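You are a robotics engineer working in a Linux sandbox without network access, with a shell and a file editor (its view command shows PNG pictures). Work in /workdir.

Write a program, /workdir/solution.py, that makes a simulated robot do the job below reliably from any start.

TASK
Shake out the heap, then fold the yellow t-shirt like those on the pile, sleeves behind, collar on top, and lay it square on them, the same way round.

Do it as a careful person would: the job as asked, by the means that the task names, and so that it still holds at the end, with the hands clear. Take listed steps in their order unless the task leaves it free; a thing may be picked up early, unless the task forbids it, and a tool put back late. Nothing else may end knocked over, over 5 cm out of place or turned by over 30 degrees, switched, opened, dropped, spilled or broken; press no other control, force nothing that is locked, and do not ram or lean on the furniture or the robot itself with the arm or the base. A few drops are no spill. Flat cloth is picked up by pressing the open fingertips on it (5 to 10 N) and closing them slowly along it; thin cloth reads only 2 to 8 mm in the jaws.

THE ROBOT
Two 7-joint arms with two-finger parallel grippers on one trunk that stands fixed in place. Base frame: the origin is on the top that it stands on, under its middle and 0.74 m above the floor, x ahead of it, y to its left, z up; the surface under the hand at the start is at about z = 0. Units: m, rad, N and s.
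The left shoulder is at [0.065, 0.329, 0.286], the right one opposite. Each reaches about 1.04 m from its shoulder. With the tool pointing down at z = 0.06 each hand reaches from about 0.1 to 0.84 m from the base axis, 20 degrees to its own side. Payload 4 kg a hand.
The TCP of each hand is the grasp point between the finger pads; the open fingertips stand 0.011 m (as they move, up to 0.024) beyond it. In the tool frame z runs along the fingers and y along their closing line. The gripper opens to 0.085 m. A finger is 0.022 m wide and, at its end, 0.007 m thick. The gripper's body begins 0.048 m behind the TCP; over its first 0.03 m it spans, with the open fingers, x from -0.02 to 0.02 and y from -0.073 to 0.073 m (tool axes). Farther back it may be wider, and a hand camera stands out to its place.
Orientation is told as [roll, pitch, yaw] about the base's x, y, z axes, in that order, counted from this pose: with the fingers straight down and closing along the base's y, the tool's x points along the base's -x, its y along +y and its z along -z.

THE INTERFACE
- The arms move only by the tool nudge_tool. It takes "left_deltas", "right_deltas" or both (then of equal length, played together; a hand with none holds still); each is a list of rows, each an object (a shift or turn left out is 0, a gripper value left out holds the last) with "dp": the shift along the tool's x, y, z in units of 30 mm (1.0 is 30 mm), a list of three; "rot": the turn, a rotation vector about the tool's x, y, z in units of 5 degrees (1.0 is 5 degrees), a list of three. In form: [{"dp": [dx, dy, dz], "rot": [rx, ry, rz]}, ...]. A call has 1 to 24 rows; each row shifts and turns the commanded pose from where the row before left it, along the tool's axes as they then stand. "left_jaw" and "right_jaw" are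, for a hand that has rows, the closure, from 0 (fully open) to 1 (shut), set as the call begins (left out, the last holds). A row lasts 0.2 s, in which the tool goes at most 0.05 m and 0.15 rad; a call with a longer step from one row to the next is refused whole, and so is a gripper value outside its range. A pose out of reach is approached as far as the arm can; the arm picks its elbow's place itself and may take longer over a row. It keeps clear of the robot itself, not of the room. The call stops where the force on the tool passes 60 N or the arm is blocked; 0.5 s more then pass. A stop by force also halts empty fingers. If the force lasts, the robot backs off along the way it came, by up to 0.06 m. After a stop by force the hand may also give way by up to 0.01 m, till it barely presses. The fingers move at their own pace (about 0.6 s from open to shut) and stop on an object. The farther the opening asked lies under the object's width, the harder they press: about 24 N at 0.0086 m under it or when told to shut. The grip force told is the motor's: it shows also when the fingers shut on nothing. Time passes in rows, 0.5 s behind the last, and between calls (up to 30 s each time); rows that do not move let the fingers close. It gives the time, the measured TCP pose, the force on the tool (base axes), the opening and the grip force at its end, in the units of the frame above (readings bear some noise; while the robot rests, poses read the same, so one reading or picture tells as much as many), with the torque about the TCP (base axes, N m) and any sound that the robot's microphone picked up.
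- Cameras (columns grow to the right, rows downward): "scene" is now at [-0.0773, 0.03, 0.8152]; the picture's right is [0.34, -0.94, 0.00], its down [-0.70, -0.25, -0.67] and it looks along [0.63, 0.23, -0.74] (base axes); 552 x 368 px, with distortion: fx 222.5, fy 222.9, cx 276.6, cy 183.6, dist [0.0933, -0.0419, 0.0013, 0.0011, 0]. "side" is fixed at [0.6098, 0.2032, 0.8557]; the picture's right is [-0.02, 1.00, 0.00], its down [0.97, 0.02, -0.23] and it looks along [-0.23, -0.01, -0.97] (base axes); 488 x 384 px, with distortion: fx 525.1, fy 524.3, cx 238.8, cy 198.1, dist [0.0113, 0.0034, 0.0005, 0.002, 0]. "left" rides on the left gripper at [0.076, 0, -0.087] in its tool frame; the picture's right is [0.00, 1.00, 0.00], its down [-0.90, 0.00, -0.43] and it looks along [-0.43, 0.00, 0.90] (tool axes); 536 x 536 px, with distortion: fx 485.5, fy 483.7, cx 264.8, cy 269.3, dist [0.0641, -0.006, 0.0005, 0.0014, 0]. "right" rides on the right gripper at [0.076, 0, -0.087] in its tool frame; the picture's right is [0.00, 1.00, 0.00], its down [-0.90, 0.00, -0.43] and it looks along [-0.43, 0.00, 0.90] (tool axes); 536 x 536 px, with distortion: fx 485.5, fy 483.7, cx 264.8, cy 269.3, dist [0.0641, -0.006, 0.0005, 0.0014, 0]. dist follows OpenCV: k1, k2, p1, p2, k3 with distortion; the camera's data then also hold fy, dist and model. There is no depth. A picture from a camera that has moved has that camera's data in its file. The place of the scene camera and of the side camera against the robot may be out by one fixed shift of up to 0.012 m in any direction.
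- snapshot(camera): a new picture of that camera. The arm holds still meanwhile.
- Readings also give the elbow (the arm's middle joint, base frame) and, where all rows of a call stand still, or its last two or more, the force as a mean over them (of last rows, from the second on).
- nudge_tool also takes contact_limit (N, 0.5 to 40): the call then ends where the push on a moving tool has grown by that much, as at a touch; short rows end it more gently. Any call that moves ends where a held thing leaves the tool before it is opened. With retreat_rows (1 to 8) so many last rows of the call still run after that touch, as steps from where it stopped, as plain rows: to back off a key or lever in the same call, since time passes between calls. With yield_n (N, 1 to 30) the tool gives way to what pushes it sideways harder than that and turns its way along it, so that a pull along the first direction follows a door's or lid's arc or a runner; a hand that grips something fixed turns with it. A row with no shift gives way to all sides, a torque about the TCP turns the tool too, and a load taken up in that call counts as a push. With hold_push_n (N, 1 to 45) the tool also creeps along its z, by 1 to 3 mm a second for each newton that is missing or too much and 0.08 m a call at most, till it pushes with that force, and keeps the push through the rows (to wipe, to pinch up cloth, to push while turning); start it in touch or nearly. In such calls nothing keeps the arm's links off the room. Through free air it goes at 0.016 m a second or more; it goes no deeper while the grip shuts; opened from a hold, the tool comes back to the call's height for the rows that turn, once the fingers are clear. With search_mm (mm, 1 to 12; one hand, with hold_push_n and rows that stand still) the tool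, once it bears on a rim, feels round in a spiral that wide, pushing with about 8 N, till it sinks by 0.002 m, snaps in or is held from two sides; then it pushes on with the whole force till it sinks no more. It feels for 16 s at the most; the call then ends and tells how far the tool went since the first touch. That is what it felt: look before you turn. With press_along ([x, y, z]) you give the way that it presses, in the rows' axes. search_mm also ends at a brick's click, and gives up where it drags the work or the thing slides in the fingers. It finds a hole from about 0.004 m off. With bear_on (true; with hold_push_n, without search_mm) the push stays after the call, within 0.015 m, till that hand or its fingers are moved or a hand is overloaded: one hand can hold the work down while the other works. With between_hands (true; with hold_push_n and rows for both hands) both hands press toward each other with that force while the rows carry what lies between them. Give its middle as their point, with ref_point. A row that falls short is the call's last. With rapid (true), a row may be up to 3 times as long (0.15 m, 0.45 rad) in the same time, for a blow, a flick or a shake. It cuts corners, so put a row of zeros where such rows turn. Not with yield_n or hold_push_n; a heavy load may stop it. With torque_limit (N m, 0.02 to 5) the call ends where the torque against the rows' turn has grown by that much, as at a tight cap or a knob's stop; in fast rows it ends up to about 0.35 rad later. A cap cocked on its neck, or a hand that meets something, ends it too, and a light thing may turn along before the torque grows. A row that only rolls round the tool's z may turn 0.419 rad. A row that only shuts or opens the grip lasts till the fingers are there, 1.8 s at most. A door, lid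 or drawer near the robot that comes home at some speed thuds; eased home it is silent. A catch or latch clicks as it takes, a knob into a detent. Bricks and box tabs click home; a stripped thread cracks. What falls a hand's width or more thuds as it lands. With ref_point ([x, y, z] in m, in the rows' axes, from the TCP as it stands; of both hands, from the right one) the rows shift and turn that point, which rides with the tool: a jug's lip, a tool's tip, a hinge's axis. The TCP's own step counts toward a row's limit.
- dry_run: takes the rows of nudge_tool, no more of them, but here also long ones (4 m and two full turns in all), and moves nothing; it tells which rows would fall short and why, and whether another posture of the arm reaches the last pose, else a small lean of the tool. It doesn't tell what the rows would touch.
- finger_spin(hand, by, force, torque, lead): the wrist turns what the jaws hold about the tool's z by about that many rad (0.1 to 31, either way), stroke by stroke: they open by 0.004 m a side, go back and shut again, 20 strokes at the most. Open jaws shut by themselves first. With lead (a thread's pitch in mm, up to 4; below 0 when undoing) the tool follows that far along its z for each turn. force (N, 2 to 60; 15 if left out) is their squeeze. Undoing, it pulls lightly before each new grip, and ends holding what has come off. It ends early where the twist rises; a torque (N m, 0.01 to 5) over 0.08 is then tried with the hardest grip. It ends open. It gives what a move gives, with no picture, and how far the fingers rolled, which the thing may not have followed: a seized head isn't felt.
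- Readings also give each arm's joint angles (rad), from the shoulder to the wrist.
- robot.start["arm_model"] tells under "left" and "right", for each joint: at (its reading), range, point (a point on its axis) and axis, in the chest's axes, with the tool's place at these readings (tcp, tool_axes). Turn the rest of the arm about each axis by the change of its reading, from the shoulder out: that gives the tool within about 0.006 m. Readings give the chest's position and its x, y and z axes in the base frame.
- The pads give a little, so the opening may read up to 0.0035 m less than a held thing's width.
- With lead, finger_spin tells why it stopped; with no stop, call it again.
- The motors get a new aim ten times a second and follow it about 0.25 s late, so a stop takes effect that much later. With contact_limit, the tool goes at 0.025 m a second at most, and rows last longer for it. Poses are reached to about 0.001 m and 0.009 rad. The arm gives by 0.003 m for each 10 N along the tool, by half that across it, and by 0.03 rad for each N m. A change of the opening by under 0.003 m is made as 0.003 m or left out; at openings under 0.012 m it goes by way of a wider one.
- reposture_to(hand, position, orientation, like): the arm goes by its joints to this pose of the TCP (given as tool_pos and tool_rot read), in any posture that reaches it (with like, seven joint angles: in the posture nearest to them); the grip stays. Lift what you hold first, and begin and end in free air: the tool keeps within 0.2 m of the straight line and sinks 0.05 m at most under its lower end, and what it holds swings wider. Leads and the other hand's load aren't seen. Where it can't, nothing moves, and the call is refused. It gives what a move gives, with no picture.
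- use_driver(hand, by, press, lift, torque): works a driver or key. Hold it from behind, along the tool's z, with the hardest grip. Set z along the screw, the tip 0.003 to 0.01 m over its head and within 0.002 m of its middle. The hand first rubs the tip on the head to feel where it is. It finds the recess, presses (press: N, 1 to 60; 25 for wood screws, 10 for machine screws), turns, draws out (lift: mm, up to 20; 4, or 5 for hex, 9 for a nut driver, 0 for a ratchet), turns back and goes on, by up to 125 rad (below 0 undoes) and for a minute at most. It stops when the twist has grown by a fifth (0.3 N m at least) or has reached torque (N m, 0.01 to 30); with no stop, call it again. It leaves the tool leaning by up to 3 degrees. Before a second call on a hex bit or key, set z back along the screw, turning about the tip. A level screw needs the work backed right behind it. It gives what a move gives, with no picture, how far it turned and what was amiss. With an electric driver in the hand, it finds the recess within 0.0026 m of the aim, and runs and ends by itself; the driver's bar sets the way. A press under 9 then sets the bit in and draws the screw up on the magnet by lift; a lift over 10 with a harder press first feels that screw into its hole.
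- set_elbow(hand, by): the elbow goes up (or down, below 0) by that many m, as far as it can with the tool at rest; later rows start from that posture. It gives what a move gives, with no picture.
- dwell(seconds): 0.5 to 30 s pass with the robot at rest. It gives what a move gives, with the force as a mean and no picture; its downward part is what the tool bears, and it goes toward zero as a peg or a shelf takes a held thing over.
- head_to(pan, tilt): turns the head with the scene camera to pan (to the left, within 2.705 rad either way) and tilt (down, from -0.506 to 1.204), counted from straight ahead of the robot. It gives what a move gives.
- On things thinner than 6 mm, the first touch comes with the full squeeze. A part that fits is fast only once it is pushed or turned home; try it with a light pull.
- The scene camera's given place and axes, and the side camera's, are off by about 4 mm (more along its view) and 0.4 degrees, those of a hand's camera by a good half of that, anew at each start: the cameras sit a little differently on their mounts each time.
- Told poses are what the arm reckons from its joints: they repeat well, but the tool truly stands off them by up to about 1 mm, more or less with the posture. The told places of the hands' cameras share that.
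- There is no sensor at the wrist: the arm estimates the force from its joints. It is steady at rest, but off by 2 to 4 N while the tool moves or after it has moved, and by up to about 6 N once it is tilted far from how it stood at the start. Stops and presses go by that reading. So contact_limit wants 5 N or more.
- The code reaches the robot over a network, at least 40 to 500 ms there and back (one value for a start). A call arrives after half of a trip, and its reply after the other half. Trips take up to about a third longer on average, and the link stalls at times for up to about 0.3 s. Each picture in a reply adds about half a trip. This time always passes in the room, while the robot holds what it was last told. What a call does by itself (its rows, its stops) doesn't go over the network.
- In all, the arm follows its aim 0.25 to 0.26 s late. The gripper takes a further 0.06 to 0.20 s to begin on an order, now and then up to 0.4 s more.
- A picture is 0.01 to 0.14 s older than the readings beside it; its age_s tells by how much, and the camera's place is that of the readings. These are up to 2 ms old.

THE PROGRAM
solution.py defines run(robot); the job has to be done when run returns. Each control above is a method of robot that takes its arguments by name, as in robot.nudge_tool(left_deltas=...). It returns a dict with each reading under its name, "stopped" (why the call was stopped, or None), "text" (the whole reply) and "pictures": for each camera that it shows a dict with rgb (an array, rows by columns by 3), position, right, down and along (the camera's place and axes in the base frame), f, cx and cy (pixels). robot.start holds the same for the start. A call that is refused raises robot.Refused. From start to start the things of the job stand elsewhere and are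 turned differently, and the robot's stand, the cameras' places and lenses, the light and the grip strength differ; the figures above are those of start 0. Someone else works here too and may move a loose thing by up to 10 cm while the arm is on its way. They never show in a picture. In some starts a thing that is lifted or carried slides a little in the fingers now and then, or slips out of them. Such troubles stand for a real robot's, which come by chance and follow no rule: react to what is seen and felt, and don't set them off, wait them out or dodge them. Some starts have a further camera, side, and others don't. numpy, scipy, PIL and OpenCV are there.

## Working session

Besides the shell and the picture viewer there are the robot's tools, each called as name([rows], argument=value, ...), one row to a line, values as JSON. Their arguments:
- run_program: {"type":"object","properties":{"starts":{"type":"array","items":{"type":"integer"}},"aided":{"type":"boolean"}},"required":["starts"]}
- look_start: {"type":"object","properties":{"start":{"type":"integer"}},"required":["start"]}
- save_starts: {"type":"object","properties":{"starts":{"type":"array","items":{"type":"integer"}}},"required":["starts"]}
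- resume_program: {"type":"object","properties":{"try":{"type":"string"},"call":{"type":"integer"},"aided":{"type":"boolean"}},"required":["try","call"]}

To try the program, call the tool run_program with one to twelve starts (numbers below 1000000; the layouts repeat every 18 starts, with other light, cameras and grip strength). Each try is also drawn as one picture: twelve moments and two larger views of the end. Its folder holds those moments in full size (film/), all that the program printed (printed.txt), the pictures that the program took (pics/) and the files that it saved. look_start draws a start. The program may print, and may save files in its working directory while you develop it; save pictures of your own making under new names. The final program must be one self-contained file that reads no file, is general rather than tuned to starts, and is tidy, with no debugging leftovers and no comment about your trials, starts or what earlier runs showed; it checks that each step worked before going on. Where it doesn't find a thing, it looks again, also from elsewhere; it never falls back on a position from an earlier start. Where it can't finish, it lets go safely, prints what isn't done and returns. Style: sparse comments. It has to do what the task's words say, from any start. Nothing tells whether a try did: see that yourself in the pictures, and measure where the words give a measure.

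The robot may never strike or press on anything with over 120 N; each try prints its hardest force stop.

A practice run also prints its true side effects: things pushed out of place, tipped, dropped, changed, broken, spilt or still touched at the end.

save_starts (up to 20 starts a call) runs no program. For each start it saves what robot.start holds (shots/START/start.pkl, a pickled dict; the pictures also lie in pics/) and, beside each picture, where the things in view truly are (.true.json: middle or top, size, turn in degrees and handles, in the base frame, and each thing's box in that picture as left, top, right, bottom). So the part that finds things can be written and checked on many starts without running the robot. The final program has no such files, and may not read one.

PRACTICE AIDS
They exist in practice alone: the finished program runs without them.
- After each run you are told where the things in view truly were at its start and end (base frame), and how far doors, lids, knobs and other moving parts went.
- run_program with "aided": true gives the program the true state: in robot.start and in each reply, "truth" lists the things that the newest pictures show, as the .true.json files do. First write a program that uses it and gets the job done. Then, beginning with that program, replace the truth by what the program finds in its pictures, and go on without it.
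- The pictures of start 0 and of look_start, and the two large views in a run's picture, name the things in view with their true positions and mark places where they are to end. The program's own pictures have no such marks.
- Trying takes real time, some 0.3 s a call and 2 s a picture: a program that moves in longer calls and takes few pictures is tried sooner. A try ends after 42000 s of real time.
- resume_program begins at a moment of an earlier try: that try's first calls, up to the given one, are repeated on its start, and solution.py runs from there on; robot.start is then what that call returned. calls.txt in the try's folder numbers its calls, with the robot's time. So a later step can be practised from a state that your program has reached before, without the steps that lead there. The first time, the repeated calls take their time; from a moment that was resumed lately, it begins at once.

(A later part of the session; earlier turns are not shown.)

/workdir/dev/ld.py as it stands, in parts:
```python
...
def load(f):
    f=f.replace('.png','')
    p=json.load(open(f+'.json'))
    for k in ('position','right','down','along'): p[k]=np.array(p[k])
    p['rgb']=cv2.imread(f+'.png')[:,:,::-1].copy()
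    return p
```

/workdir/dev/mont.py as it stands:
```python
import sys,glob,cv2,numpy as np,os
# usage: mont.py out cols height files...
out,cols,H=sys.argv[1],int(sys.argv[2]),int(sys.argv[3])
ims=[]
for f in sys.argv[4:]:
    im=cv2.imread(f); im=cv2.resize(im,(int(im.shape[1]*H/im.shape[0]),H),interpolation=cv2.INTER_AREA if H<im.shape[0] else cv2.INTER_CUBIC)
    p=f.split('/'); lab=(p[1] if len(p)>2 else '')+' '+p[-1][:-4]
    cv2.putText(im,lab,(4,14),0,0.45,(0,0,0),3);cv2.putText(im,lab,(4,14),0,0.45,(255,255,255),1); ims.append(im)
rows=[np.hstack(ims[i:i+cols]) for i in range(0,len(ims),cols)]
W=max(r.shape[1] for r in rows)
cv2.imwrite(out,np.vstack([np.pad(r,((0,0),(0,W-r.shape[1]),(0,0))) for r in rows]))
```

View /workdir/dev/v/a.png

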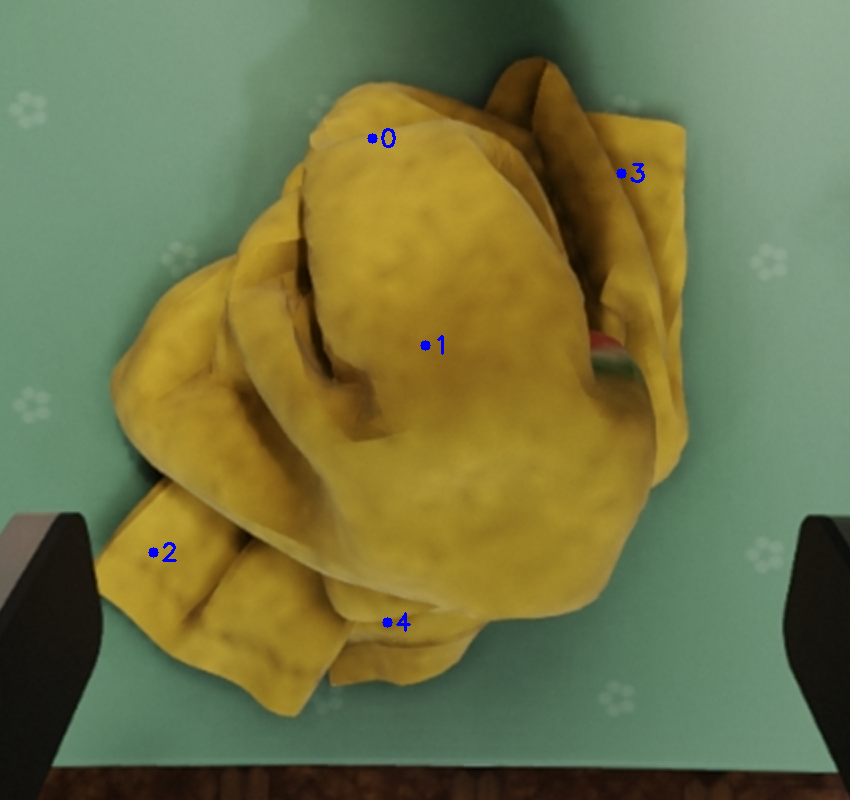

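run_program(starts=[15,10,6], aided=true)

```text
start 15: the program ran to its end; ended at 39 s after 29 calls; force stops 0; side effects: none; picture: runs/004_start15/film.png
truly, at the start (base frame, m): yellow t-shirt middle [0.576, 0.07, 0.032], its own corners (two of the hem, then the upper outer ends) [[0.498, 0.061, 0.001], [0.569, 0.073, 0.001], [0.631, -0.025, 0.001], [0.517, 0.144, 0.001]], the middle of its top edge [0.662, 0.052, 0.005], 21% lying open; purple towel middle [0.598, 0.323, 0.016], its own corners [[0.53, 0.197, 0.001], [0.693, 0.219, 0.012], [0.653, 0.426, 0.001], [0.509, 0.428, 0.001]], 29% lying open; folded blue t-shirt middle [0.37, -0.275, 0.041], turned -65.0 degrees; folded red t-shirt middle [0.373, -0.282, 0.02], turned -66.0 degrees; washing board middle [0.371, -0.277, 0.005], turned -66.0 degrees
truly, at the end (base frame, m): yellow t-shirt middle [0.48, 0.135, 0.02], its own corners (two of the hem, then the upper outer ends) [[0.422, 0.278, 0.002], [0.46, 0.026, 0.002], [0.477, -0.078, 0.008], [0.546, 0.315, 0.031]], the middle of its top edge [0.536, 0.115, 0.011], 33% lying open
4761] r[-0.001, 0.007, 0.002] F[-0.3, -0.9, 1.0] w0.0027 g27.5
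   truth {'centre': [0.462, 0.158, 0.379], 'top_z': 0.511, 'own_corners': [[0.413, 0.33, 0.23], [0.46, 0.04, 0.166], [0.484, -0.051, 0.454], [0.459, 0.291, 0.491]], 'lies_open': 0.19, 'neck': [0.489, 0.155, 0.364]}
[25.2|501] spread  l: p[0.4521, 0.3065, 0.5278] r[0.012, -0.005, 0.006] F[-0.1, -2.1, -0.2] w0.0057 g21.1 r: p[0.4756, -0.0565, 0.4866] r[0.014, -0.01, -0.003] F[0.7, -0.6, 0.8] w0.0027 g27.4
   truth {'centre': [0.46, 0.163, 0.397], 'top_z': 0.522, 'own_corners': [[0.421, 0.334, 0.237], [0.459, 0.038, 0.186], [0.481, -0.057, 0.464], [0.458, 0.308, 0.501]], 'lies_open': 0.18, 'neck': [0.481, 0.161, 0.384]}
[27.7|553] spread  l: p[0.4521, 0.3065, 0.5278] r[0.012, -0.005, 0.006] F[-0.1, -2.4, -0.1] w0.0057 g21.6 r: p[0.4716, -0.0652, 0.4929] r[0.014, -0.01, -0.003] F[0.8, -0.2, 0.3] w0.0027 g28.1
   truth {'centre': [0.458, 0.156, 0.402], 'top_z': 0.522, 'own_corners': [[0.425, 0.324, 0.236], [0.452, 0.024, 0.196], [0.477, -0.065, 0.471], [0.458, 0.308, 0.501]], 'lies_open': 0.18, 'neck': [0.477, 0.155, 0.391]}
[29.3|586] shake  l: p[0.4492, 0.3073, 0.5378] r[0.007, -0.031, 0.004] F[0.1, -0.2, 0.4] w0.0057 g20.8 r: p[0.4714, -0.0653, 0.4947] r[0.016, -0.019, -0.004] F[0.3, -0.3, 0.1] w0.0027 g27.2
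   truth {'centre': [0.457, 0.158, 0.41], 'top_z': 0.532, 'own_corners': [[0.422, 0.327, 0.246], [0.451, 0.029, 0.202], [0.477, -0.065, 0.473], [0.455, 0.309, 0.512]], 'lies_open': 0.18, 'neck': [0.476, 0.157, 0.398]}
[31.3|629] lay  l: p[0.4804, 0.3071, 0.5343] r[0.0, -0.052, 0.003] F[-0.9, 0.5, 0.3] w0.0057 g21.0 r: p[0.4777, -0.0659, 0.4957] r[0.019, -0.028, -0.003] F[-0.1, -0.5, -0.4] w0.0027 g27.5
   truth {'centre': [0.478, 0.157, 0.408], 'top_z': 0.529, 'own_corners': [[0.449, 0.326, 0.242], [0.462, 0.026, 0.203], [0.483, -0.066, 0.474], [0.487, 0.309, 0.508]], 'lies_open': 0.18, 'neck': [0.496, 0.155, 0.398]}
[35.5|723] jaw  l: p[0.4801, 0.3073, 0.5349] r[0.0, -0.052, 0.003] F[-0.1, 0.3, 0.5] w0.0429 g0.0 r: p[0.4776, -0.066, 0.4958] r[0.028, -0.026, -0.004] F[-0.4, -1.1, 0.3] w0.0429 g0.1
[37.5|736] look  l: p[0.448, 0.3052, 0.5126] r[-0.004, 0.047, 0.007] F[-0.7, -0.1, 0.9] w0.0429 g0.0 r: p[0.4616, -0.0586, 0.4914] r[0.028, 0.011, -0.004] F[0.4, -0.1, 1.0] w0.0429 g0.0
   truth {'centre': [0.48, 0.135, 0.02], 'top_z': 0.063, 'own_corners': [[0.422, 0.278, 0.002], [0.46, 0.026, 0.002], [0.477, -0.078, 0.008], [0.546, 0.315, 0.031]], 'lies_open': 0.33, 'neck': [0.536, 0.115, 0.011]}

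start 10: the program ran to its end; ended at 30 s after 29 calls; force stops 0; side effects: none; picture: runs/004_start10/film.png
truly, at the start (base frame, m): yellow t-shirt middle [0.595, 0.055, 0.032], its own corners (two of the hem, then the upper outer ends) [[0.517, 0.068, 0.001], [0.589, 0.06, 0.001], [0.622, -0.052, 0.001], [0.558, 0.142, 0.001]], the middle of its top edge [0.672, 0.015, 0.005], 21% lying open; folded blue t-shirt middle [0.337, -0.235, 0.041], turned -72.0 degrees; folded red t-shirt middle [0.341, -0.236, 0.02], turned -73.0 degrees; washing board middle [0.338, -0.237, 0.005], turned -73.0 degrees; purple towel middle [0.598, 0.323, 0.016], its own corners [[0.53, 0.197, 0.001], [0.693, 0.219, 0.012], [0.653, 0.426, 0.001], [0.509, 0.428, 0.001]], 29% lying open
truly, at the end (base frame, m): yellow t-shirt middle [0.473, 0.135, 0.018], its own corners (two of the hem, then the upper outer ends) [[0.435, 0.295, 0.002], [0.445, 0.039, 0.001], [0.49, -0.092, 0.004], [0.531, 0.313, 0.029]], the middle of its top edge [0.535, 0.117, 0.002], 36% lying open
[0.4728, -0.0526, 0.483] r[0.0, -0.007, -0.162] F[0.0, 1.2, -1.5] w0.0045 g44.2
   truth {'centre': [0.45, 0.157, 0.4], 'top_z': 0.52, 'own_corners': [[0.431, 0.329, 0.246], [0.44, 0.035, 0.194], [0.472, -0.053, 0.467], [0.458, 0.298, 0.506]], 'lies_open': 0.19, 'neck': [0.48, 0.153, 0.383]}
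[22.7|523] spread  l: p[0.4546, 0.297, 0.5254] r[0.013, 0.0, 0.002] F[1.7, -0.7, -1.3] w0.0067 g17.9 r: p[0.4705, -0.0572, 0.4889] r[0.01, -0.011, -0.159] F[-0.2, -0.1, 0.4] w0.0045 g43.6
   truth {'centre': [0.449, 0.153, 0.403], 'top_z': 0.52, 'own_corners': [[0.429, 0.32, 0.244], [0.439, 0.025, 0.2], [0.47, -0.057, 0.473], [0.458, 0.298, 0.506]], 'lies_open': 0.19, 'neck': [0.476, 0.15, 0.386]}
[23.7|549] spread  l: p[0.4531, 0.3072, 0.5285] r[0.003, -0.01, 0.0] F[-0.3, -1.3, -1.0] w0.0067 g17.4 r: p[0.4671, -0.0653, 0.4966] r[0.014, -0.017, -0.162] F[0.3, 1.5, -1.0] w0.0045 g43.8
   truth {'centre': [0.448, 0.153, 0.413], 'top_z': 0.523, 'own_corners': [[0.428, 0.315, 0.246], [0.437, 0.02, 0.214], [0.467, -0.065, 0.481], [0.457, 0.308, 0.509]], 'lies_open': 0.18, 'neck': [0.473, 0.149, 0.398]}
[24.6|574] shake  l: p[0.475, 0.3083, 0.5296] r[0.004, -0.028, 0.003] F[-0.5, -1.8, -1.3] w0.0067 g17.5 r: p[0.475, -0.066, 0.4966] r[0.025, -0.024, -0.161] F[-1.2, 1.2, -0.4] w0.0045 g44.0
   truth {'centre': [0.466, 0.154, 0.415], 'top_z': 0.525, 'own_corners': [[0.462, 0.317, 0.247], [0.457, 0.021, 0.215], [0.475, -0.066, 0.481], [0.479, 0.308, 0.51]], 'lies_open': 0.16, 'neck': [0.476, 0.151, 0.399]}
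[25.6|602] lay  l: p[0.4871, 0.3077, 0.5295] r[0.004, -0.037, 0.002] F[0.1, -0.8, -0.9] w0.0067 g17.7 r: p[0.4805, -0.0665, 0.4965] r[0.026, -0.03, -0.159] F[-1.8, 1.3, 0.2] w0.0045 g43.4
   truth {'centre': [0.475, 0.153, 0.414], 'top_z': 0.524, 'own_corners': [[0.463, 0.316, 0.246], [0.457, 0.02, 0.215], [0.481, -0.066, 0.48], [0.492, 0.309, 0.51]], 'lies_open': 0.17, 'neck': [0.493, 0.15, 0.399]}
[28.3|669] jaw  l: p[0.4878, 0.3085, 0.5292] r[0.005, -0.046, 0.002] F[0.4, 0.1, 0.2] w0.0428 g0.0 r: p[0.4809, -0.0666, 0.4965] r[0.028, -0.031, -0.159] F[-1.2, 0.1, 0.4] w0.0425 g0.1
[29.9|679] look  l: p[0.4533, 0.3062, 0.5088] r[-0.002, 0.052, 0.002] F[1.9, 1.6, -0.9] w0.0428 g0.1 r: p[0.463, -0.0581, 0.4902] r[0.03, 0.016, -0.141] F[0.1, -0.3, 0.2] w0.0425 g0.2
   truth {'centre': [0.473, 0.135, 0.018], 'top_z': 0.065, 'own_corners': [[0.435, 0.295, 0.002], [0.445, 0.039, 0.001], [0.49, -0.092, 0.004], [0.531, 0.313, 0.029]], 'lies_open': 0.36, 'neck': [0.535, 0.117, 0.002]}

start 6: the program ran to its end; ended at 28 s after 29 calls; force stops 0; side effects: none; picture: runs/004_start6/film.png
truly, at the start (base frame, m): yellow t-shirt middle [0.563, 0.059, 0.032], its own corners (two of the hem, then the upper outer ends) [[0.484, 0.054, 0.001], [0.556, 0.063, 0.001], [0.613, -0.039, 0.001], [0.507, 0.136, 0.001]], the middle of its top edge [0.647, 0.037, 0.005], 21% lying open; folded blue t-shirt middle [0.333, -0.216, 0.041], turned -77.0 degrees; folded red t-shirt middle [0.337, -0.214, 0.02], turned -79.0 degrees; washing board middle [0.334, -0.218, 0.005], turned -78.0 degrees; purple towel middle [0.598, 0.323, 0.016], its own corners [[0.53, 0.197, 0.001], [0.693, 0.219, 0.012], [0.653, 0.426, 0.001], [0.509, 0.428, 0.001]], 29% lying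 open
truly, at the end (base frame, m): yellow t-shirt middle [0.469, 0.113, 0.021], its own corners (two of the hem, then the upper outer ends) [[0.451, 0.278, 0.002], [0.436, 0.027, 0.002], [0.469, -0.108, 0.003], [0.526, 0.279, 0.025]], the middle of its top edge [0.494, 0.066, 0.002], 30% lying open
4732, -0.0531, 0.4849] r[0.004, -0.006, -0.082] F[1.1, 1.4, -0.7] w0.0032 g21.5
   truth {'centre': [0.446, 0.144, 0.407], 'top_z': 0.513, 'own_corners': [[0.431, 0.253, 0.246], [0.45, 0.061, 0.283], [0.475, -0.053, 0.466], [0.451, 0.3, 0.495]], 'lies_open': 0.2, 'neck': [0.461, 0.142, 0.349]}
[20.0|476] spread  l: p[0.453, 0.2982, 0.5259] r[0.006, 0.0, 0.045] F[0.1, -0.8, 0.1] w0.0032 g21.7 r: p[0.4701, -0.0599, 0.4945] r[0.018, -0.019, -0.082] F[-0.7, 0.2, 0.1] w0.0032 g22.4
   truth {'centre': [0.445, 0.153, 0.387], 'top_z': 0.512, 'own_corners': [[0.413, 0.334, 0.241], [0.441, 0.041, 0.178], [0.473, -0.06, 0.476], [0.451, 0.3, 0.494]], 'lies_open': 0.19, 'neck': [0.452, 0.135, 0.356]}
[21.2|506] spread  l: p[0.4523, 0.3083, 0.5285] r[-0.001, -0.01, 0.045] F[1.0, -0.8, -0.4] w0.0032 g22.0 r: p[0.4666, -0.0702, 0.5026] r[0.028, -0.025, -0.084] F[0.0, 2.3, -0.6] w0.0032 g22.2
   truth {'centre': [0.442, 0.152, 0.399], 'top_z': 0.515, 'own_corners': [[0.427, 0.327, 0.242], [0.432, 0.031, 0.193], [0.469, -0.07, 0.484], [0.451, 0.31, 0.497]], 'lies_open': 0.18, 'neck': [0.446, 0.133, 0.37]}
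[22.1|528] shake  l: p[0.4538, 0.3086, 0.5291] r[-0.001, -0.009, 0.045] F[0.8, -1.2, 0.1] w0.0032 g22.0 r: p[0.4676, -0.0697, 0.5032] r[0.028, -0.025, -0.084] F[0.6, 1.7, -0.8] w0.0032 g21.7
   truth {'centre': [0.444, 0.152, 0.4], 'top_z': 0.515, 'own_corners': [[0.43, 0.327, 0.242], [0.435, 0.031, 0.194], [0.47, -0.069, 0.484], [0.452, 0.31, 0.497]], 'lies_open': 0.17, 'neck': [0.448, 0.133, 0.37]}
[23.6|565] lay  l: p[0.4838, 0.3088, 0.5256] r[0.0, -0.026, 0.047] F[0.4, -0.9, -1.4] w0.0032 g21.7 r: p[0.4728, -0.0709, 0.5031] r[0.031, -0.033, -0.086] F[-0.8, -0.7, 1.2] w0.0032 g21.7
   truth {'centre': [0.464, 0.152, 0.398], 'top_z': 0.512, 'own_corners': [[0.458, 0.326, 0.238], [0.446, 0.03, 0.193], [0.476, -0.071, 0.484], [0.483, 0.311, 0.494]], 'lies_open': 0.18, 'neck': [0.468, 0.132, 0.369]}
[26.3|624] jaw  l: p[0.4836, 0.3088, 0.526] r[0.0, -0.026, 0.047] F[0.5, -0.4, -1.1] w0.0423 g0.1 r: p[0.4734, -0.0706, 0.5032] r[0.032, -0.033, -0.086] F[0.0, -0.1, 1.2] w0.0423 g0.0
[27.1|639] look  l: p[0.45, 0.3069, 0.5066] r[-0.004, 0.056, 0.037] F[1.1, -0.7, 2.0] w0.042 g0.1 r: p[0.4569, -0.0627, 0.4969] r[0.035, 0.006, -0.07] F[0.7, 0.0, -0.3] w0.0423 g0.1
   truth {'centre': [0.469, 0.113, 0.021], 'top_z': 0.064, 'own_corners': [[0.451, 0.278, 0.002], [0.436, 0.027, 0.002], [0.469, -0.108, 0.003], [0.526, 0.279, 0.025]], 'lies_open': 0.3, 'neck': [0.494, 0.066, 0.002]}
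```

```bash
cd /workdir; head -30 dev/load.txt; cut -c1-250 runs/004_start15/printed.txt | head -14;  cut -c1-250 runs/004_start10/printed.txt | head -9; python3 dev/mont.py dev/v/a.png 4 400 $(ls runs/004_start15/pics/*.png | grep -v 000_)
```

```text
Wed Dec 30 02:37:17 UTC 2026
0.11 0.05 0.01 2/138 1170
[{'name': 'yellow t-shirt', 'centre': [0
   truth {'centre': [0.445, 0.198, 0.456
[6.0|44] lower  l: p[0.5574, 0.142, 0.02
[5.5|27] low  l: p[0.517, 0.1436, 0.0402
[4.2|30] lower  l: p[0.5077, 0.1356, 0.0
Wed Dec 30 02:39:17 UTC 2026
0.01 0.03 0.00 1/138 1176
[{'name': 'yellow t-shirt', 'centre': [0
   truth {'centre': [0.445, 0.198, 0.456
[7.2|73] press  l: p[0.558, 0.1418, 0.02
[7.9|76] press  l: p[0.5177, 0.1413, 0.0
[5.4|61] press  l: p[0.5083, 0.1348, 0.0
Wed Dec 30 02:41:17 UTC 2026
0.00 0.01 0.00 1/138 1181
[{'name': 'yellow t-shirt', 'centre': [0
   truth {'centre': [0.445, 0.198, 0.456
[13.6|271] jaw  l: p[0.5592, 0.1394, 0.0
[11.4|176] jaw  l: p[0.5179, 0.1407, 0.0
[11.7|249] jaw  l: p[0.5087, 0.1343, 0.0
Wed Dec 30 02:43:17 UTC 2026
0.00 0.00 0.00 2/137 1186
[{'name': 'yellow t-shirt', 'centre': [0
   truth {'centre': [0.445, 0.198, 0.456
[18.1|408] lift  l: p[0.4591, 0.2739, 0.
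   truth {'centre': [0.466, 0.15, 0.361]
   truth {'centre': [0.451, 0.128, 0.388
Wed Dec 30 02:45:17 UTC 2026
0.05 0.01 0.00 2/137 1191
[3.1|6] above  l: p[0.5174, 0.1742, 0.15] r[0.002, 0.003, 0.0] F[0.2, -0.2, 0.0] w0.0397 g0.0 r: p[0.6315, -0.0249, 0.1521] r[0.002, -0.003, 0.002] F[-0.5, -0.1, 0.7] w0.0405 g0.1
[5.5|27] low  l: p[0.517, 0.1436, 0.0402] r[0.002, 0.003, 0.0] F[0.8, 0.9, 0.1] w0.0397 g0.0 r: p[0.6298, -0.0244, 0.0382] r[0.002, -0.003, 0.002] F[-0.1, 1.4, 1.0] w0.0405 g0.0
[6.8|51] lower  l: p[0.518, 0.1439, 0.0275] r[0.0, 0.003, 0.0] F[-2.2, 1.2, 2.8] w0.0397 g0.3 r: p[0.6315, -0.0248, 0.0262] r[0.002, -0.003, 0.002] F[0.2, 1.3, 0.1] w0.0405 g0.3
[7.9|76] press  l: p[0.5177, 0.1413, 0.0254] r[-0.009, 0.0, -0.002] F[-1.5, -2.3, 10.9] w0.0413 g3.1 r: p[0.6318, -0.0244, 0.0248] r[0.007, -0.007, 0.002] F[-1.1, 0.0, 5.8] w0.0408 g0.5
[11.4|176] jaw  l: p[0.5179, 0.1407, 0.0283] r[-0.009, -0.004, -0.005] F[-1.0, -3.0, 14.9] w0.0059 g21.5 r: p[0.6324, -0.023, 0.0267] r[0.003, -0.009, 0.003] F[-0.3, 1.6, 7.8] w0.0027 g27.9
[16.7|320] lift  l: p[0.4559, 0.2758, 0.502] r[0.005, 0.0, 0.003] F[-0.9, 0.7, -0.5] w0.0057 g20.2 r: p[0.4835, -0.0461, 0.4683] r[-0.001, 0.007, 0.002] F[-0.3, 0.0, -0.3] w0.0027 g28.0
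   truth {'centre': [0.466, 0.15, 0.361], 'top_z': 0.496, 'own_corners': [[0.41, 0.319, 0.215], [0.466, 0.034, 0.149], [0.488, -0.047, 0.446], [0.461, 0.277, 0.475]], 'lies_open': 0.2, 'neck': [0.504, 0.144, 0.346]}
[22.7|447] spread  l: p[0.4534, 0.2901, 0.5177] r[0.012, 0.005, 0.005] F[-1.0, 0.6, 1.4] w0.0057 g21.3 r: p[0.479, -0.0509, 0.4761] r[-0.001, 0.007, 0.002] F[-0.3, -0.9, 1.0] w0.0027 g27.5
   truth {'centre': [0.462, 0.158, 0.379], 'top_z': 0.511, 'own_corners': [[0.413, 0.33, 0.23], [0.46, 0.04, 0.166], [0.484, -0.051, 0.454], [0.459, 0.291, 0.491]], 'lies_open': 0.19, 'neck': [0.489, 0.155, 0.364]}
[25.2|501] spread  l: p[0.4521, 0.3065, 0.5278] r[0.012, -0.005, 0.006] F[-0.1, -2.1, -0.2] w0.0057 g21.1 r: p[0.4756, -0.0565, 0.4866] r[0.014, -0.01, -0.003] F[0.7, -0.6, 0.8] w0.0027 g27.4
   truth {'centre': [0.46, 0.163, 0.397], 'top_z': 0.522, 'own_corners': [[0.421, 0.334, 0.237], [0.459, 0.038, 0.186], [0.481, -0.057, 0.464], [0.458, 0.308, 0.501]], 'lies_open': 0.18, 'neck': [0.481, 0.161, 0.384]}
[27.7|553] spread  l: p[0.4521, 0.3065, 0.5278] r[0.012, -0.005, 0.006] F[-0.1, -2.4, -0.1] w0.0057 g21.6 r: p[0.4716, -0.0652, 0.4929] r[0.014, -0.01, -0.003] F[0.8, -0.2, 0.3] w0.0027 g28.1
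   truth {'centre': [0.458, 0.156, 0.402], 'top_z': 0.522, 'own_corners': [[0.425, 0.324, 0.236], [0.452, 0.024, 0.196], [0.477, -0.065, 0.471], [0.458, 0.308, 0.501]], 'lies_open': 0.18, 'neck': [0.477, 0.155, 0.391]}
[29.3|586] shake  l: p[0.4492, 0.3073, 0.5378] r[0.007, -0.031, 0.004] F[0.1, -0.2, 0.4] w0.0057 g20.8 r: p[0.4714, -0.0653, 0.4947] r[0.016, -0.019, -0.004] F[0.3, -0.3, 0.1] w0.0027 g27.2
[3.1|6] above  l: p[0.558, 0.172, 0.1507] r[0.0, 0.0, 0.001] F[1.6, -1.0, -0.6] w0.0505 g0.0 r: p[0.622, -0.0519, 0.1497] r[0.002, -0.001, -1.049] F[-0.3, -0.7, -0.2] w0.0505 g0.0
[5.2|28] low  l: p[0.5588, 0.1428, 0.0394] r[0.0, 0.0, 0.001] F[0.6, 1.1, 1.5] w0.0505 g0.1 r: p[0.6218, -0.0516, 0.04] r[0.002, 0.0, -1.047] F[0.2, -0.7, 0.5] w0.0505 g0.1
[6.0|44] lower  l: p[0.5574, 0.142, 0.026] r[0.0, 0.0, 0.001] F[0.8, 1.2, 2.3] w0.0505 g0.4 r: p[0.6216, -0.0524, 0.0259] r[0.002, 0.0, -1.047] F[-1.6, -0.7, 0.7] w0.0505 g0.1
[7.2|73] press  l: p[0.558, 0.1418, 0.0244] r[-0.003, -0.002, 0.002] F[0.2, 1.7, 5.7] w0.0505 g0.5 r: p[0.6232, -0.0514, 0.0226] r[0.01, 0.0, -1.047] F[-2.1, -0.7, 5.5] w0.0508 g0.7
[13.6|271] jaw  l: p[0.5592, 0.1394, 0.0277] r[-0.009, -0.004, -0.004] F[1.1, -1.8, 6.8] w0.0067 g18.2 r: p[0.6242, -0.051, 0.0259] r[0.007, 0.004, -1.049] F[-0.8, 0.2, 6.8] w0.0045 g43.6
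[18.1|408] lift  l: p[0.4591, 0.2739, 0.5046] r[0.009, 0.002, 0.004] F[1.3, 0.3, -1.2] w0.0067 g17.4 r: p[0.4759, -0.0493, 0.4756] r[-0.003, 0.0, -0.161] F[0.8, -1.1, 0.0] w0.0045 g43.5
   truth {'centre': [0.455, 0.144, 0.377], 'top_z': 0.499, 'own_corners': [[0.441, 0.315, 0.226], [0.442, 0.021, 0.175], [0.475, -0.049, 0.46], [0.462, 0.274, 0.485]], 'lies_open': 0.21, 'neck': [0.494, 0.136, 0.358]}
[21.6|494] spread  l: p[0.4542, 0.2969, 0.5257] r[0.01, 0.0, 0.002] F[1.7, -0.7, -1.3] w0.0067 g18.1 r: p[0.4728, -0.0526, 0.483] r[0.0, -0.007, -0.162] F[0.0, 1.2, -1.5] w0.0045 g44.2
   truth {'centre': [0.45, 0.157, 0.4], 'top_z': 0.52, 'own_corners': [[0.431, 0.329, 0.246], [0.44, 0.035, 0.194], [0.472, -0.053, 0.467], [0.458, 0.298, 0.506]], 'lies_open': 0.19, 'neck': [0.48, 0.153, 0.383]}
```

View /workdir/dev/v/a.png

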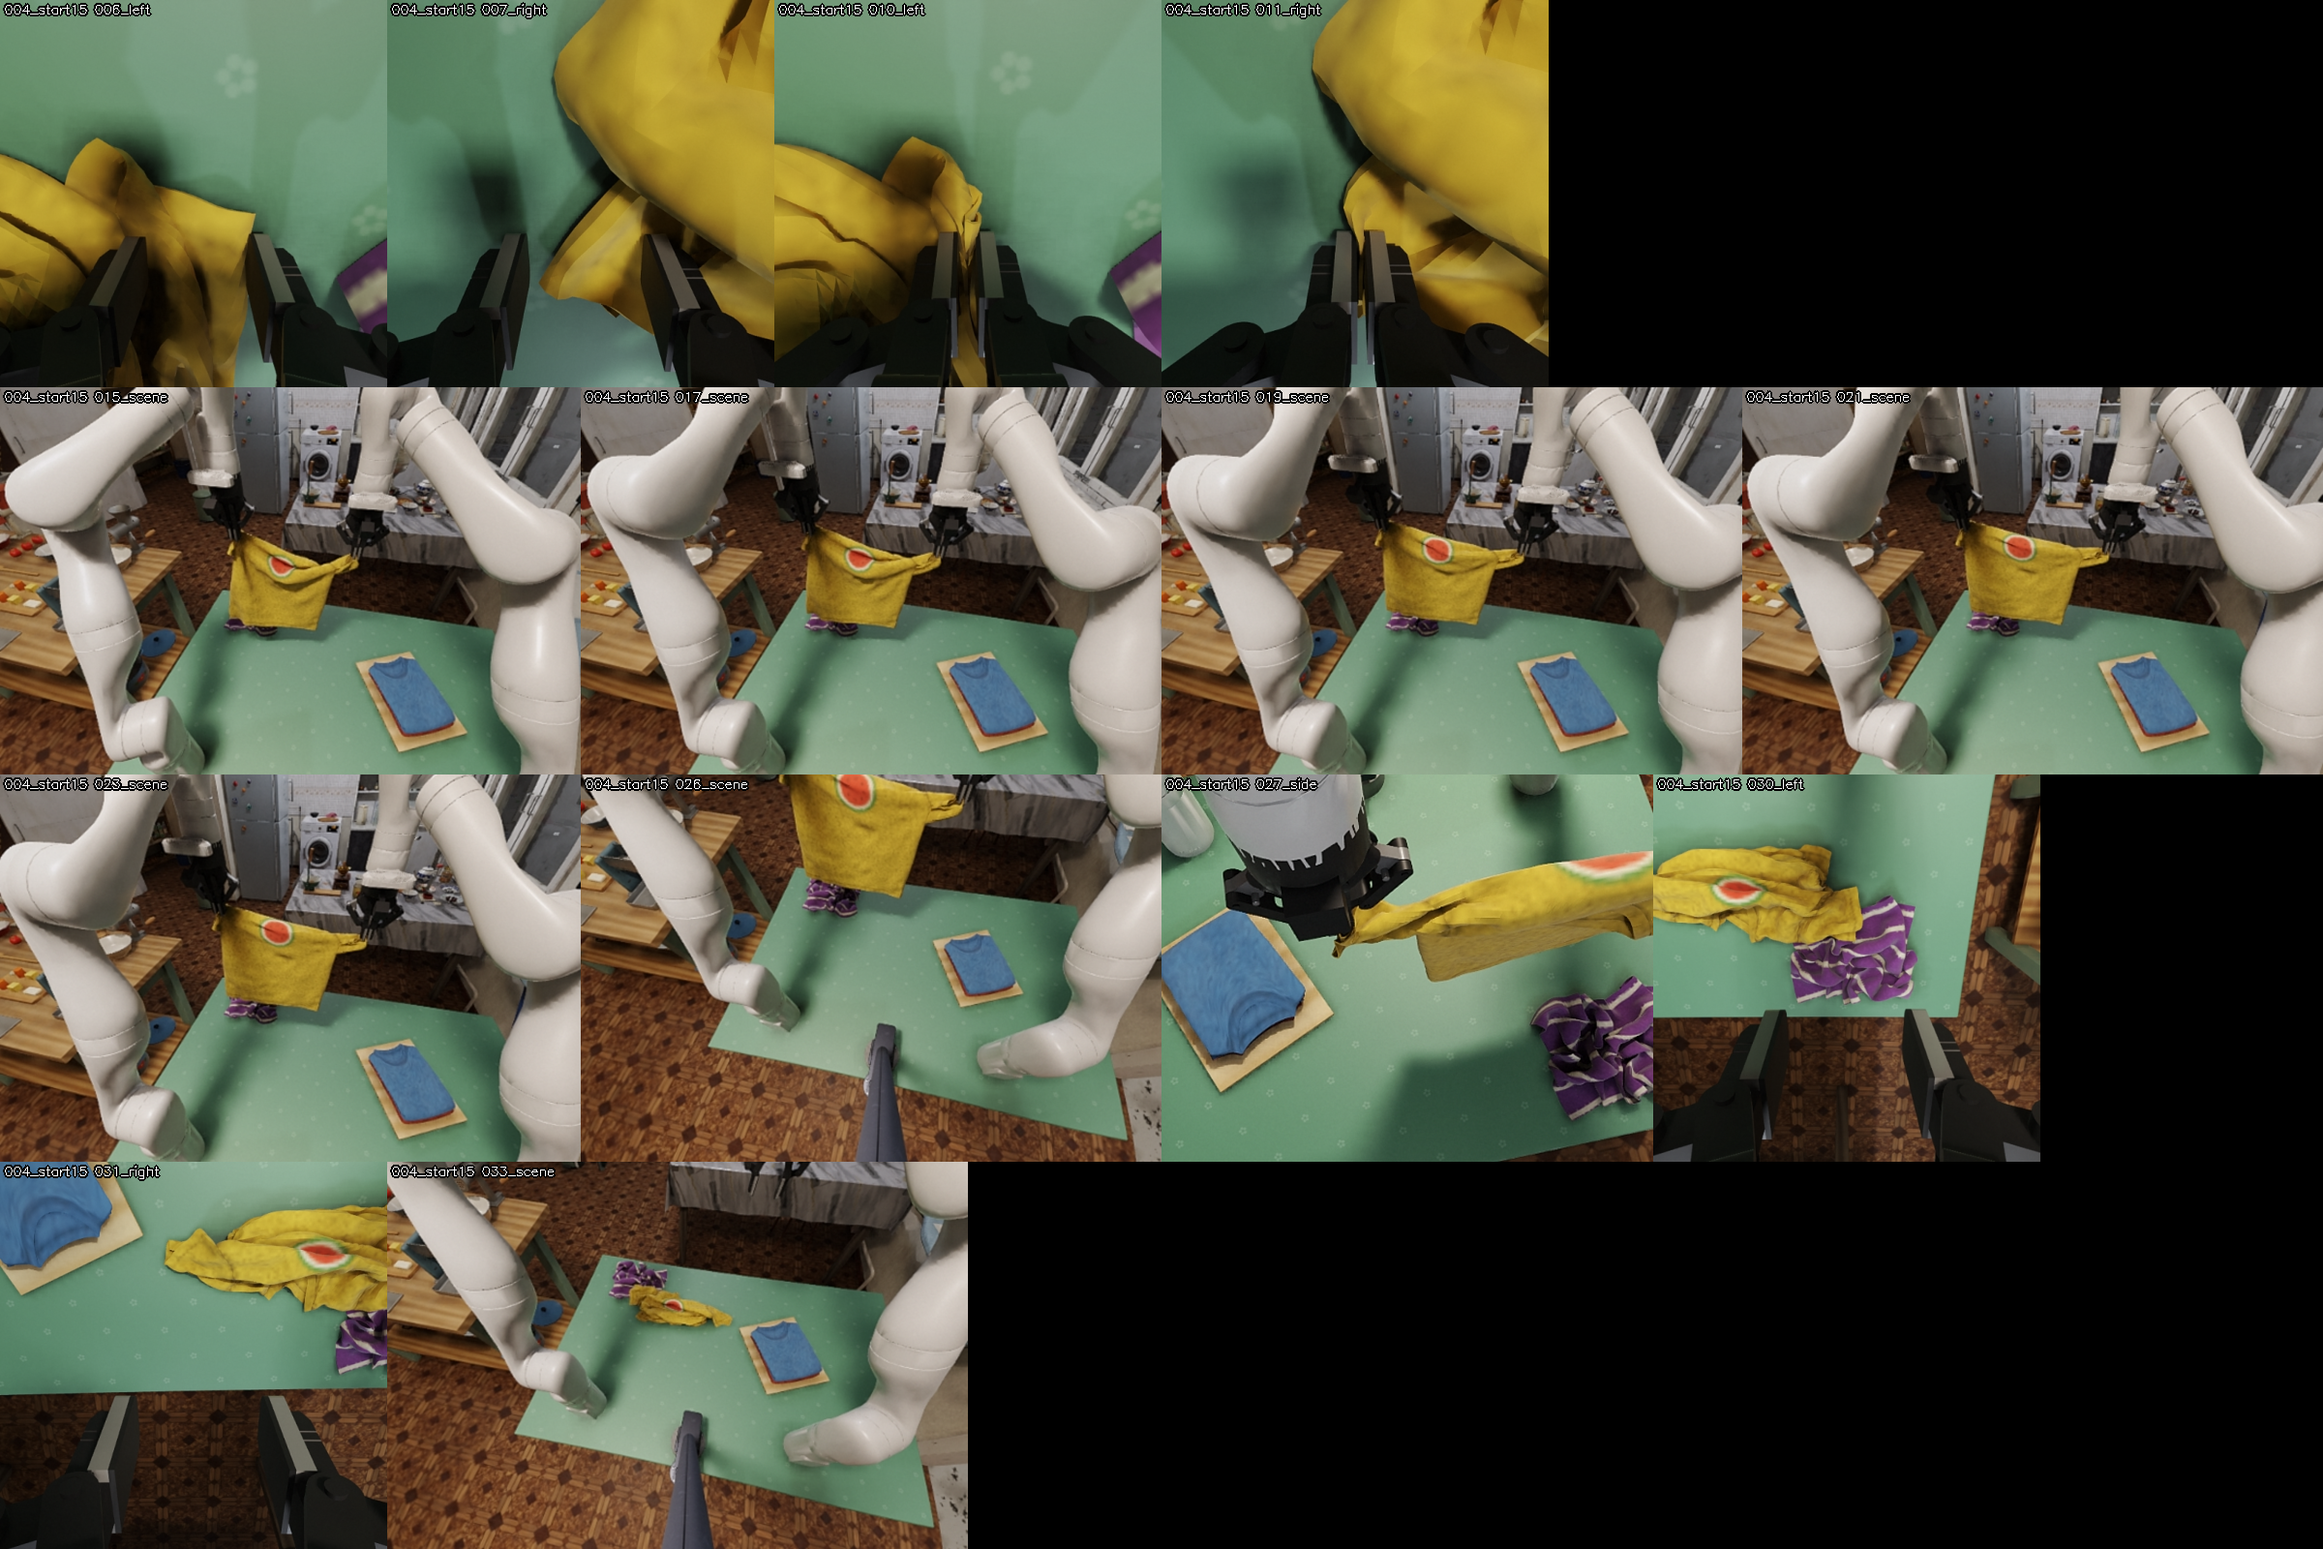

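```bash
cd /workdir; cat > dev/kin.py <<'E'
import numpy as np, math
def rod(a,t):
    K=np.array([[0,-a[2],a[1]],[a[2],0,-a[0]],[-a[1],a[0],0]])
    return np.eye(3)+math.sin(t)*K+(1-math.cos(t))*K@K
class Arm:
    def __init__(s,m,chest):
        s.at=np.array(m['at']); s.rng=np.array(m['range']); s.pt=np.array(m['point'])+chest
        s.ax=np.array(m['axis']); s.ax/=np.linalg.norm(s.ax,axis=1)[:,None]
        s.tcp=np.array(m['tcp'])+chest; s.R=np.array(m['tool_axes']).T
    def fk(s,q):
        R=np.eye(3);t=np.zeros(3);P=[];A=[]
        for i in range(7):
            P.append(R@s.pt[i]+t);A.append(R@s.ax[i])
            Q=rod(s.ax[i],q[i]-s.at[i]); t=t+R@(s.pt[i]-Q@s.pt[i]); R=R@Q
        return R@s.tcp+t,R@s.R,np.array(P),np.array(A)
E
cd dev; python3 -c "
import pickle,numpy as np
from kin import *
np.set_printoptions(precision=3,suppress=True,linewidth=150)
for s in range(18):
    d=pickle.load(open(f'../shots/{s}/start.pkl','rb'))
    print(s,d['left_joint angles'],d['right_joint angles'],d['left_tool_rot'],d['right_tool_rot'])
for h in ('left','right'):
    a=Arm(d['arm_model'][h],np.array(d['chest position']))
    p,R,P,A=a.fk(np.zeros(7)); print(p,R,P,A,sep='\n')
"
```

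```text
0 [1.847, -0.581, 1.4, 1.824, 0.578, 1.449, 2.588] [0.801, 0.386, -0.007, 1.489, 0.005, 1.269, 2.334] [-0.002, -0.003, -0.002] [-0.004, 0.0, 0.002]
1 [-0.178, 0.283, -0.377, 1.62, 0.108, 1.26, 2.922] [0.19, 0.358, -0.475, 1.377, 0.162, 1.445, 2.484] [0.0, 0.0, 0.0] [0.0, 0.0, 0.0]
2 [0.677, 0.773, 0.061, 0.773, -0.042, 1.595, 2.508] [1.88, -0.731, 1.208, 1.772, 0.677, 1.655, 2.428] [0.0, 0.0, 0.0] [0.0, 0.0, -0.002]
3 [0.569, 0.401, 1.154, 1.367, -0.363, 1.602, -2.604] [0.147, 0.408, -0.569, 1.456, 0.222, 1.34, 2.412] [0.002, 0.002, 0.003] [0.0, -0.002, 0.0]
4 [-0.843, 0.56, -1.419, 1.634, 0.56, 1.433, 2.508] [0.187, 0.429, -0.545, 1.445, 0.225, 1.328, 2.396] [-0.002, -0.003, 0.0] [0.0, 0.0, 0.0]
5 [0.7, 0.414, 1.166, 1.477, -0.379, 1.497, -2.679] [0.747, 0.365, -0.052, 1.538, 0.023, 1.239, 2.337] [0.002, 0.0, 0.0] [-0.002, -0.002, 0.0]
6 [-0.222, 0.171, -0.639, 1.59, 0.103, 1.415, 2.717] [0.044, 0.365, -0.637, 1.461, 0.216, 1.388, 2.454] [0.0, 0.0, 0.0] [0.0, 0.0, 0.0]
7 [-0.646, 0.389, -1.306, 1.693, 0.382, 1.356, 2.416] [0.286, 0.171, -0.426, 1.492, 0.072, 1.492, 2.429] [-0.002, 0.0, 0.002] [0.0, 0.0, 0.0]
8 [0.119, 0.401, -0.581, 1.482, 0.223, 1.325, 2.424] [-0.185, 0.323, -0.796, 1.59, 0.237, 1.33, 2.499] [0.002, 0.0, 0.0] [-0.002, 0.0, 0.0]
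9 [-0.007, 0.253, -0.543, 1.471, 0.131, 1.452, 2.602] [-0.333, 0.569, -0.981, 1.496, 0.48, 1.333, 2.454] [0.0, 0.0, 0.002] [0.0, 0.0, 0.0]
10 [-0.049, 0.236, -0.543, 1.569, 0.124, 1.372, 2.634] [-0.52, 0.37, -1.262, 1.459, 0.354, 1.566, 2.423] [0.0, 0.0, 0.001] [-0.002, -0.002, 0.002]
11 [-0.101, 0.36, -0.735, 1.621, 0.25, 1.258, 2.463] [-0.096, 0.342, -0.757, 1.497, 0.237, 1.396, 2.468] [0.0, 0.0, 0.0] [-0.002, 0.0, 0.0]
12 [0.73, 0.326, 1.14, 1.51, -0.297, 1.492, -2.73] [0.569, 0.257, -0.202, 1.414, 0.051, 1.477, 2.374] [0.0, -0.002, 0.0] [0.0, 0.0, 0.0]
13 [2.145, -0.766, 1.323, 1.681, 0.738, 1.66, 2.311] [0.208, 0.356, -0.445, 1.398, 0.152, 1.421, 2.491] [-0.004, 0.002, 0.002] [0.0, 0.0, 0.0]
14 [0.133, 0.281, 0.651, 1.7, -0.18, 1.22, -2.581] [0.888, 0.4, 0.066, 1.283, -0.026, 1.459, 2.318] [0.0, 0.0, 0.0] [0.002, 0.0, 0.0]
15 [-0.658, 0.538, -1.457, 1.756, 0.548, 1.356, 2.229] [-0.211, 0.293, -0.84, 1.426, 0.218, 1.517, 2.524] [0.0, 0.002, 0.0] [0.0, -0.001, 0.0]
16 [0.297, 0.164, -0.405, 1.506, 0.066, 1.484, 2.44] [-0.686, 0.489, -1.309, 1.398, 0.473, 1.602, 2.567] [0.0, -0.002, 0.0] [0.0, -0.002, 0.0]
17 [0.117, 0.328, -0.515, 1.415, 0.161, 1.438, 2.512] [-0.853, 0.625, -1.555, 1.578, 0.628, 1.557, 2.433] [0.0, 0.0, 0.0] [-0.003, -0.002, 0.0]
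[0.06  0.329 1.33 ]
[[-1. -0.  0.]
 [ 0. -1.  0.]
 [ 0.  0.  1.]]
[[0.06  0.33  0.158]
 [0.06  0.335 0.286]
 [0.06  0.342 0.496]
 [0.06  0.335 0.707]
 [0.06  0.329 0.915]
 [0.06  0.329 1.021]
 [0.06  0.329 1.188]]
[[ 0.  0. -1.]
 [-0.  1.  0.]
 [ 0. -0.  1.]
 [-0.  1.  0.]
 [ 0.  0.  1.]
 [ 0.  1.  0.]
 [ 0.  0.  1.]]
[ 0.06  -0.329  1.331]
[[-1.  0. -0.]
 [-0. -1.  0.]
 [-0.  0.  1.]]
[[ 0.06  -0.33   0.158]
 [ 0.06  -0.335  0.286]
 [ 0.06  -0.342  0.496]
 [ 0.06  -0.335  0.707]
 [ 0.06  -0.329  0.915]
 [ 0.06  -0.329  1.021]
 [ 0.06  -0.329  1.189]]
[[ 0.  0.  1.]
 [ 0.  1.  0.]
 [ 0. -0. -1.]
 [-0.  1. -0.]
 [ 0.  0. -1.]
 [-0.  1. -0.]
 [ 0. -0. -1.]]
```

```bash
cd /workdir; python3 dev/mont.py dev/v/a.png 3 480 runs/004_start6/pics/{006_left,007_right,010_left,011_right}.png runs/004_start6/pics/02[0-3]_scene.png runs/004_start6/pics/*_side.png; cat runs/004_start6/calls.txt | head -12; ls runs/004_start6/pics/*.png
```

```text
1 2.0 s nudge_tool
2 3.4 s nudge_tool
3 4.2 s nudge_tool
4 5.4 s nudge_tool
5 5.4 s snapshot
6 5.5 s snapshot
7 11.7 s nudge_tool
8 11.8 s snapshot
9 11.9 s snapshot
10 15.6 s nudge_tool
11 16.8 s head_to
12 16.9 s snapshot
runs/004_start6/pics/000_left.png
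runs/004_start6/pics/000_right.png
runs/004_start6/pics/000_scene.png
runs/004_start6/pics/000_side.png
runs/004_start6/pics/006_left.png
runs/004_start6/pics/007_right.png
runs/004_start6/pics/010_left.png
runs/004_start6/pics/011_right.png
runs/004_start6/pics/015_scene.png
runs/004_start6/pics/017_scene.png
runs/004_start6/pics/019_scene.png
runs/004_start6/pics/021_scene.png
runs/004_start6/pics/023_scene.png
runs/004_start6/pics/026_scene.png
runs/004_start6/pics/027_side.png
runs/004_start6/pics/030_left.png
runs/004_start6/pics/031_right.png
runs/004_start6/pics/032_scene.png
```

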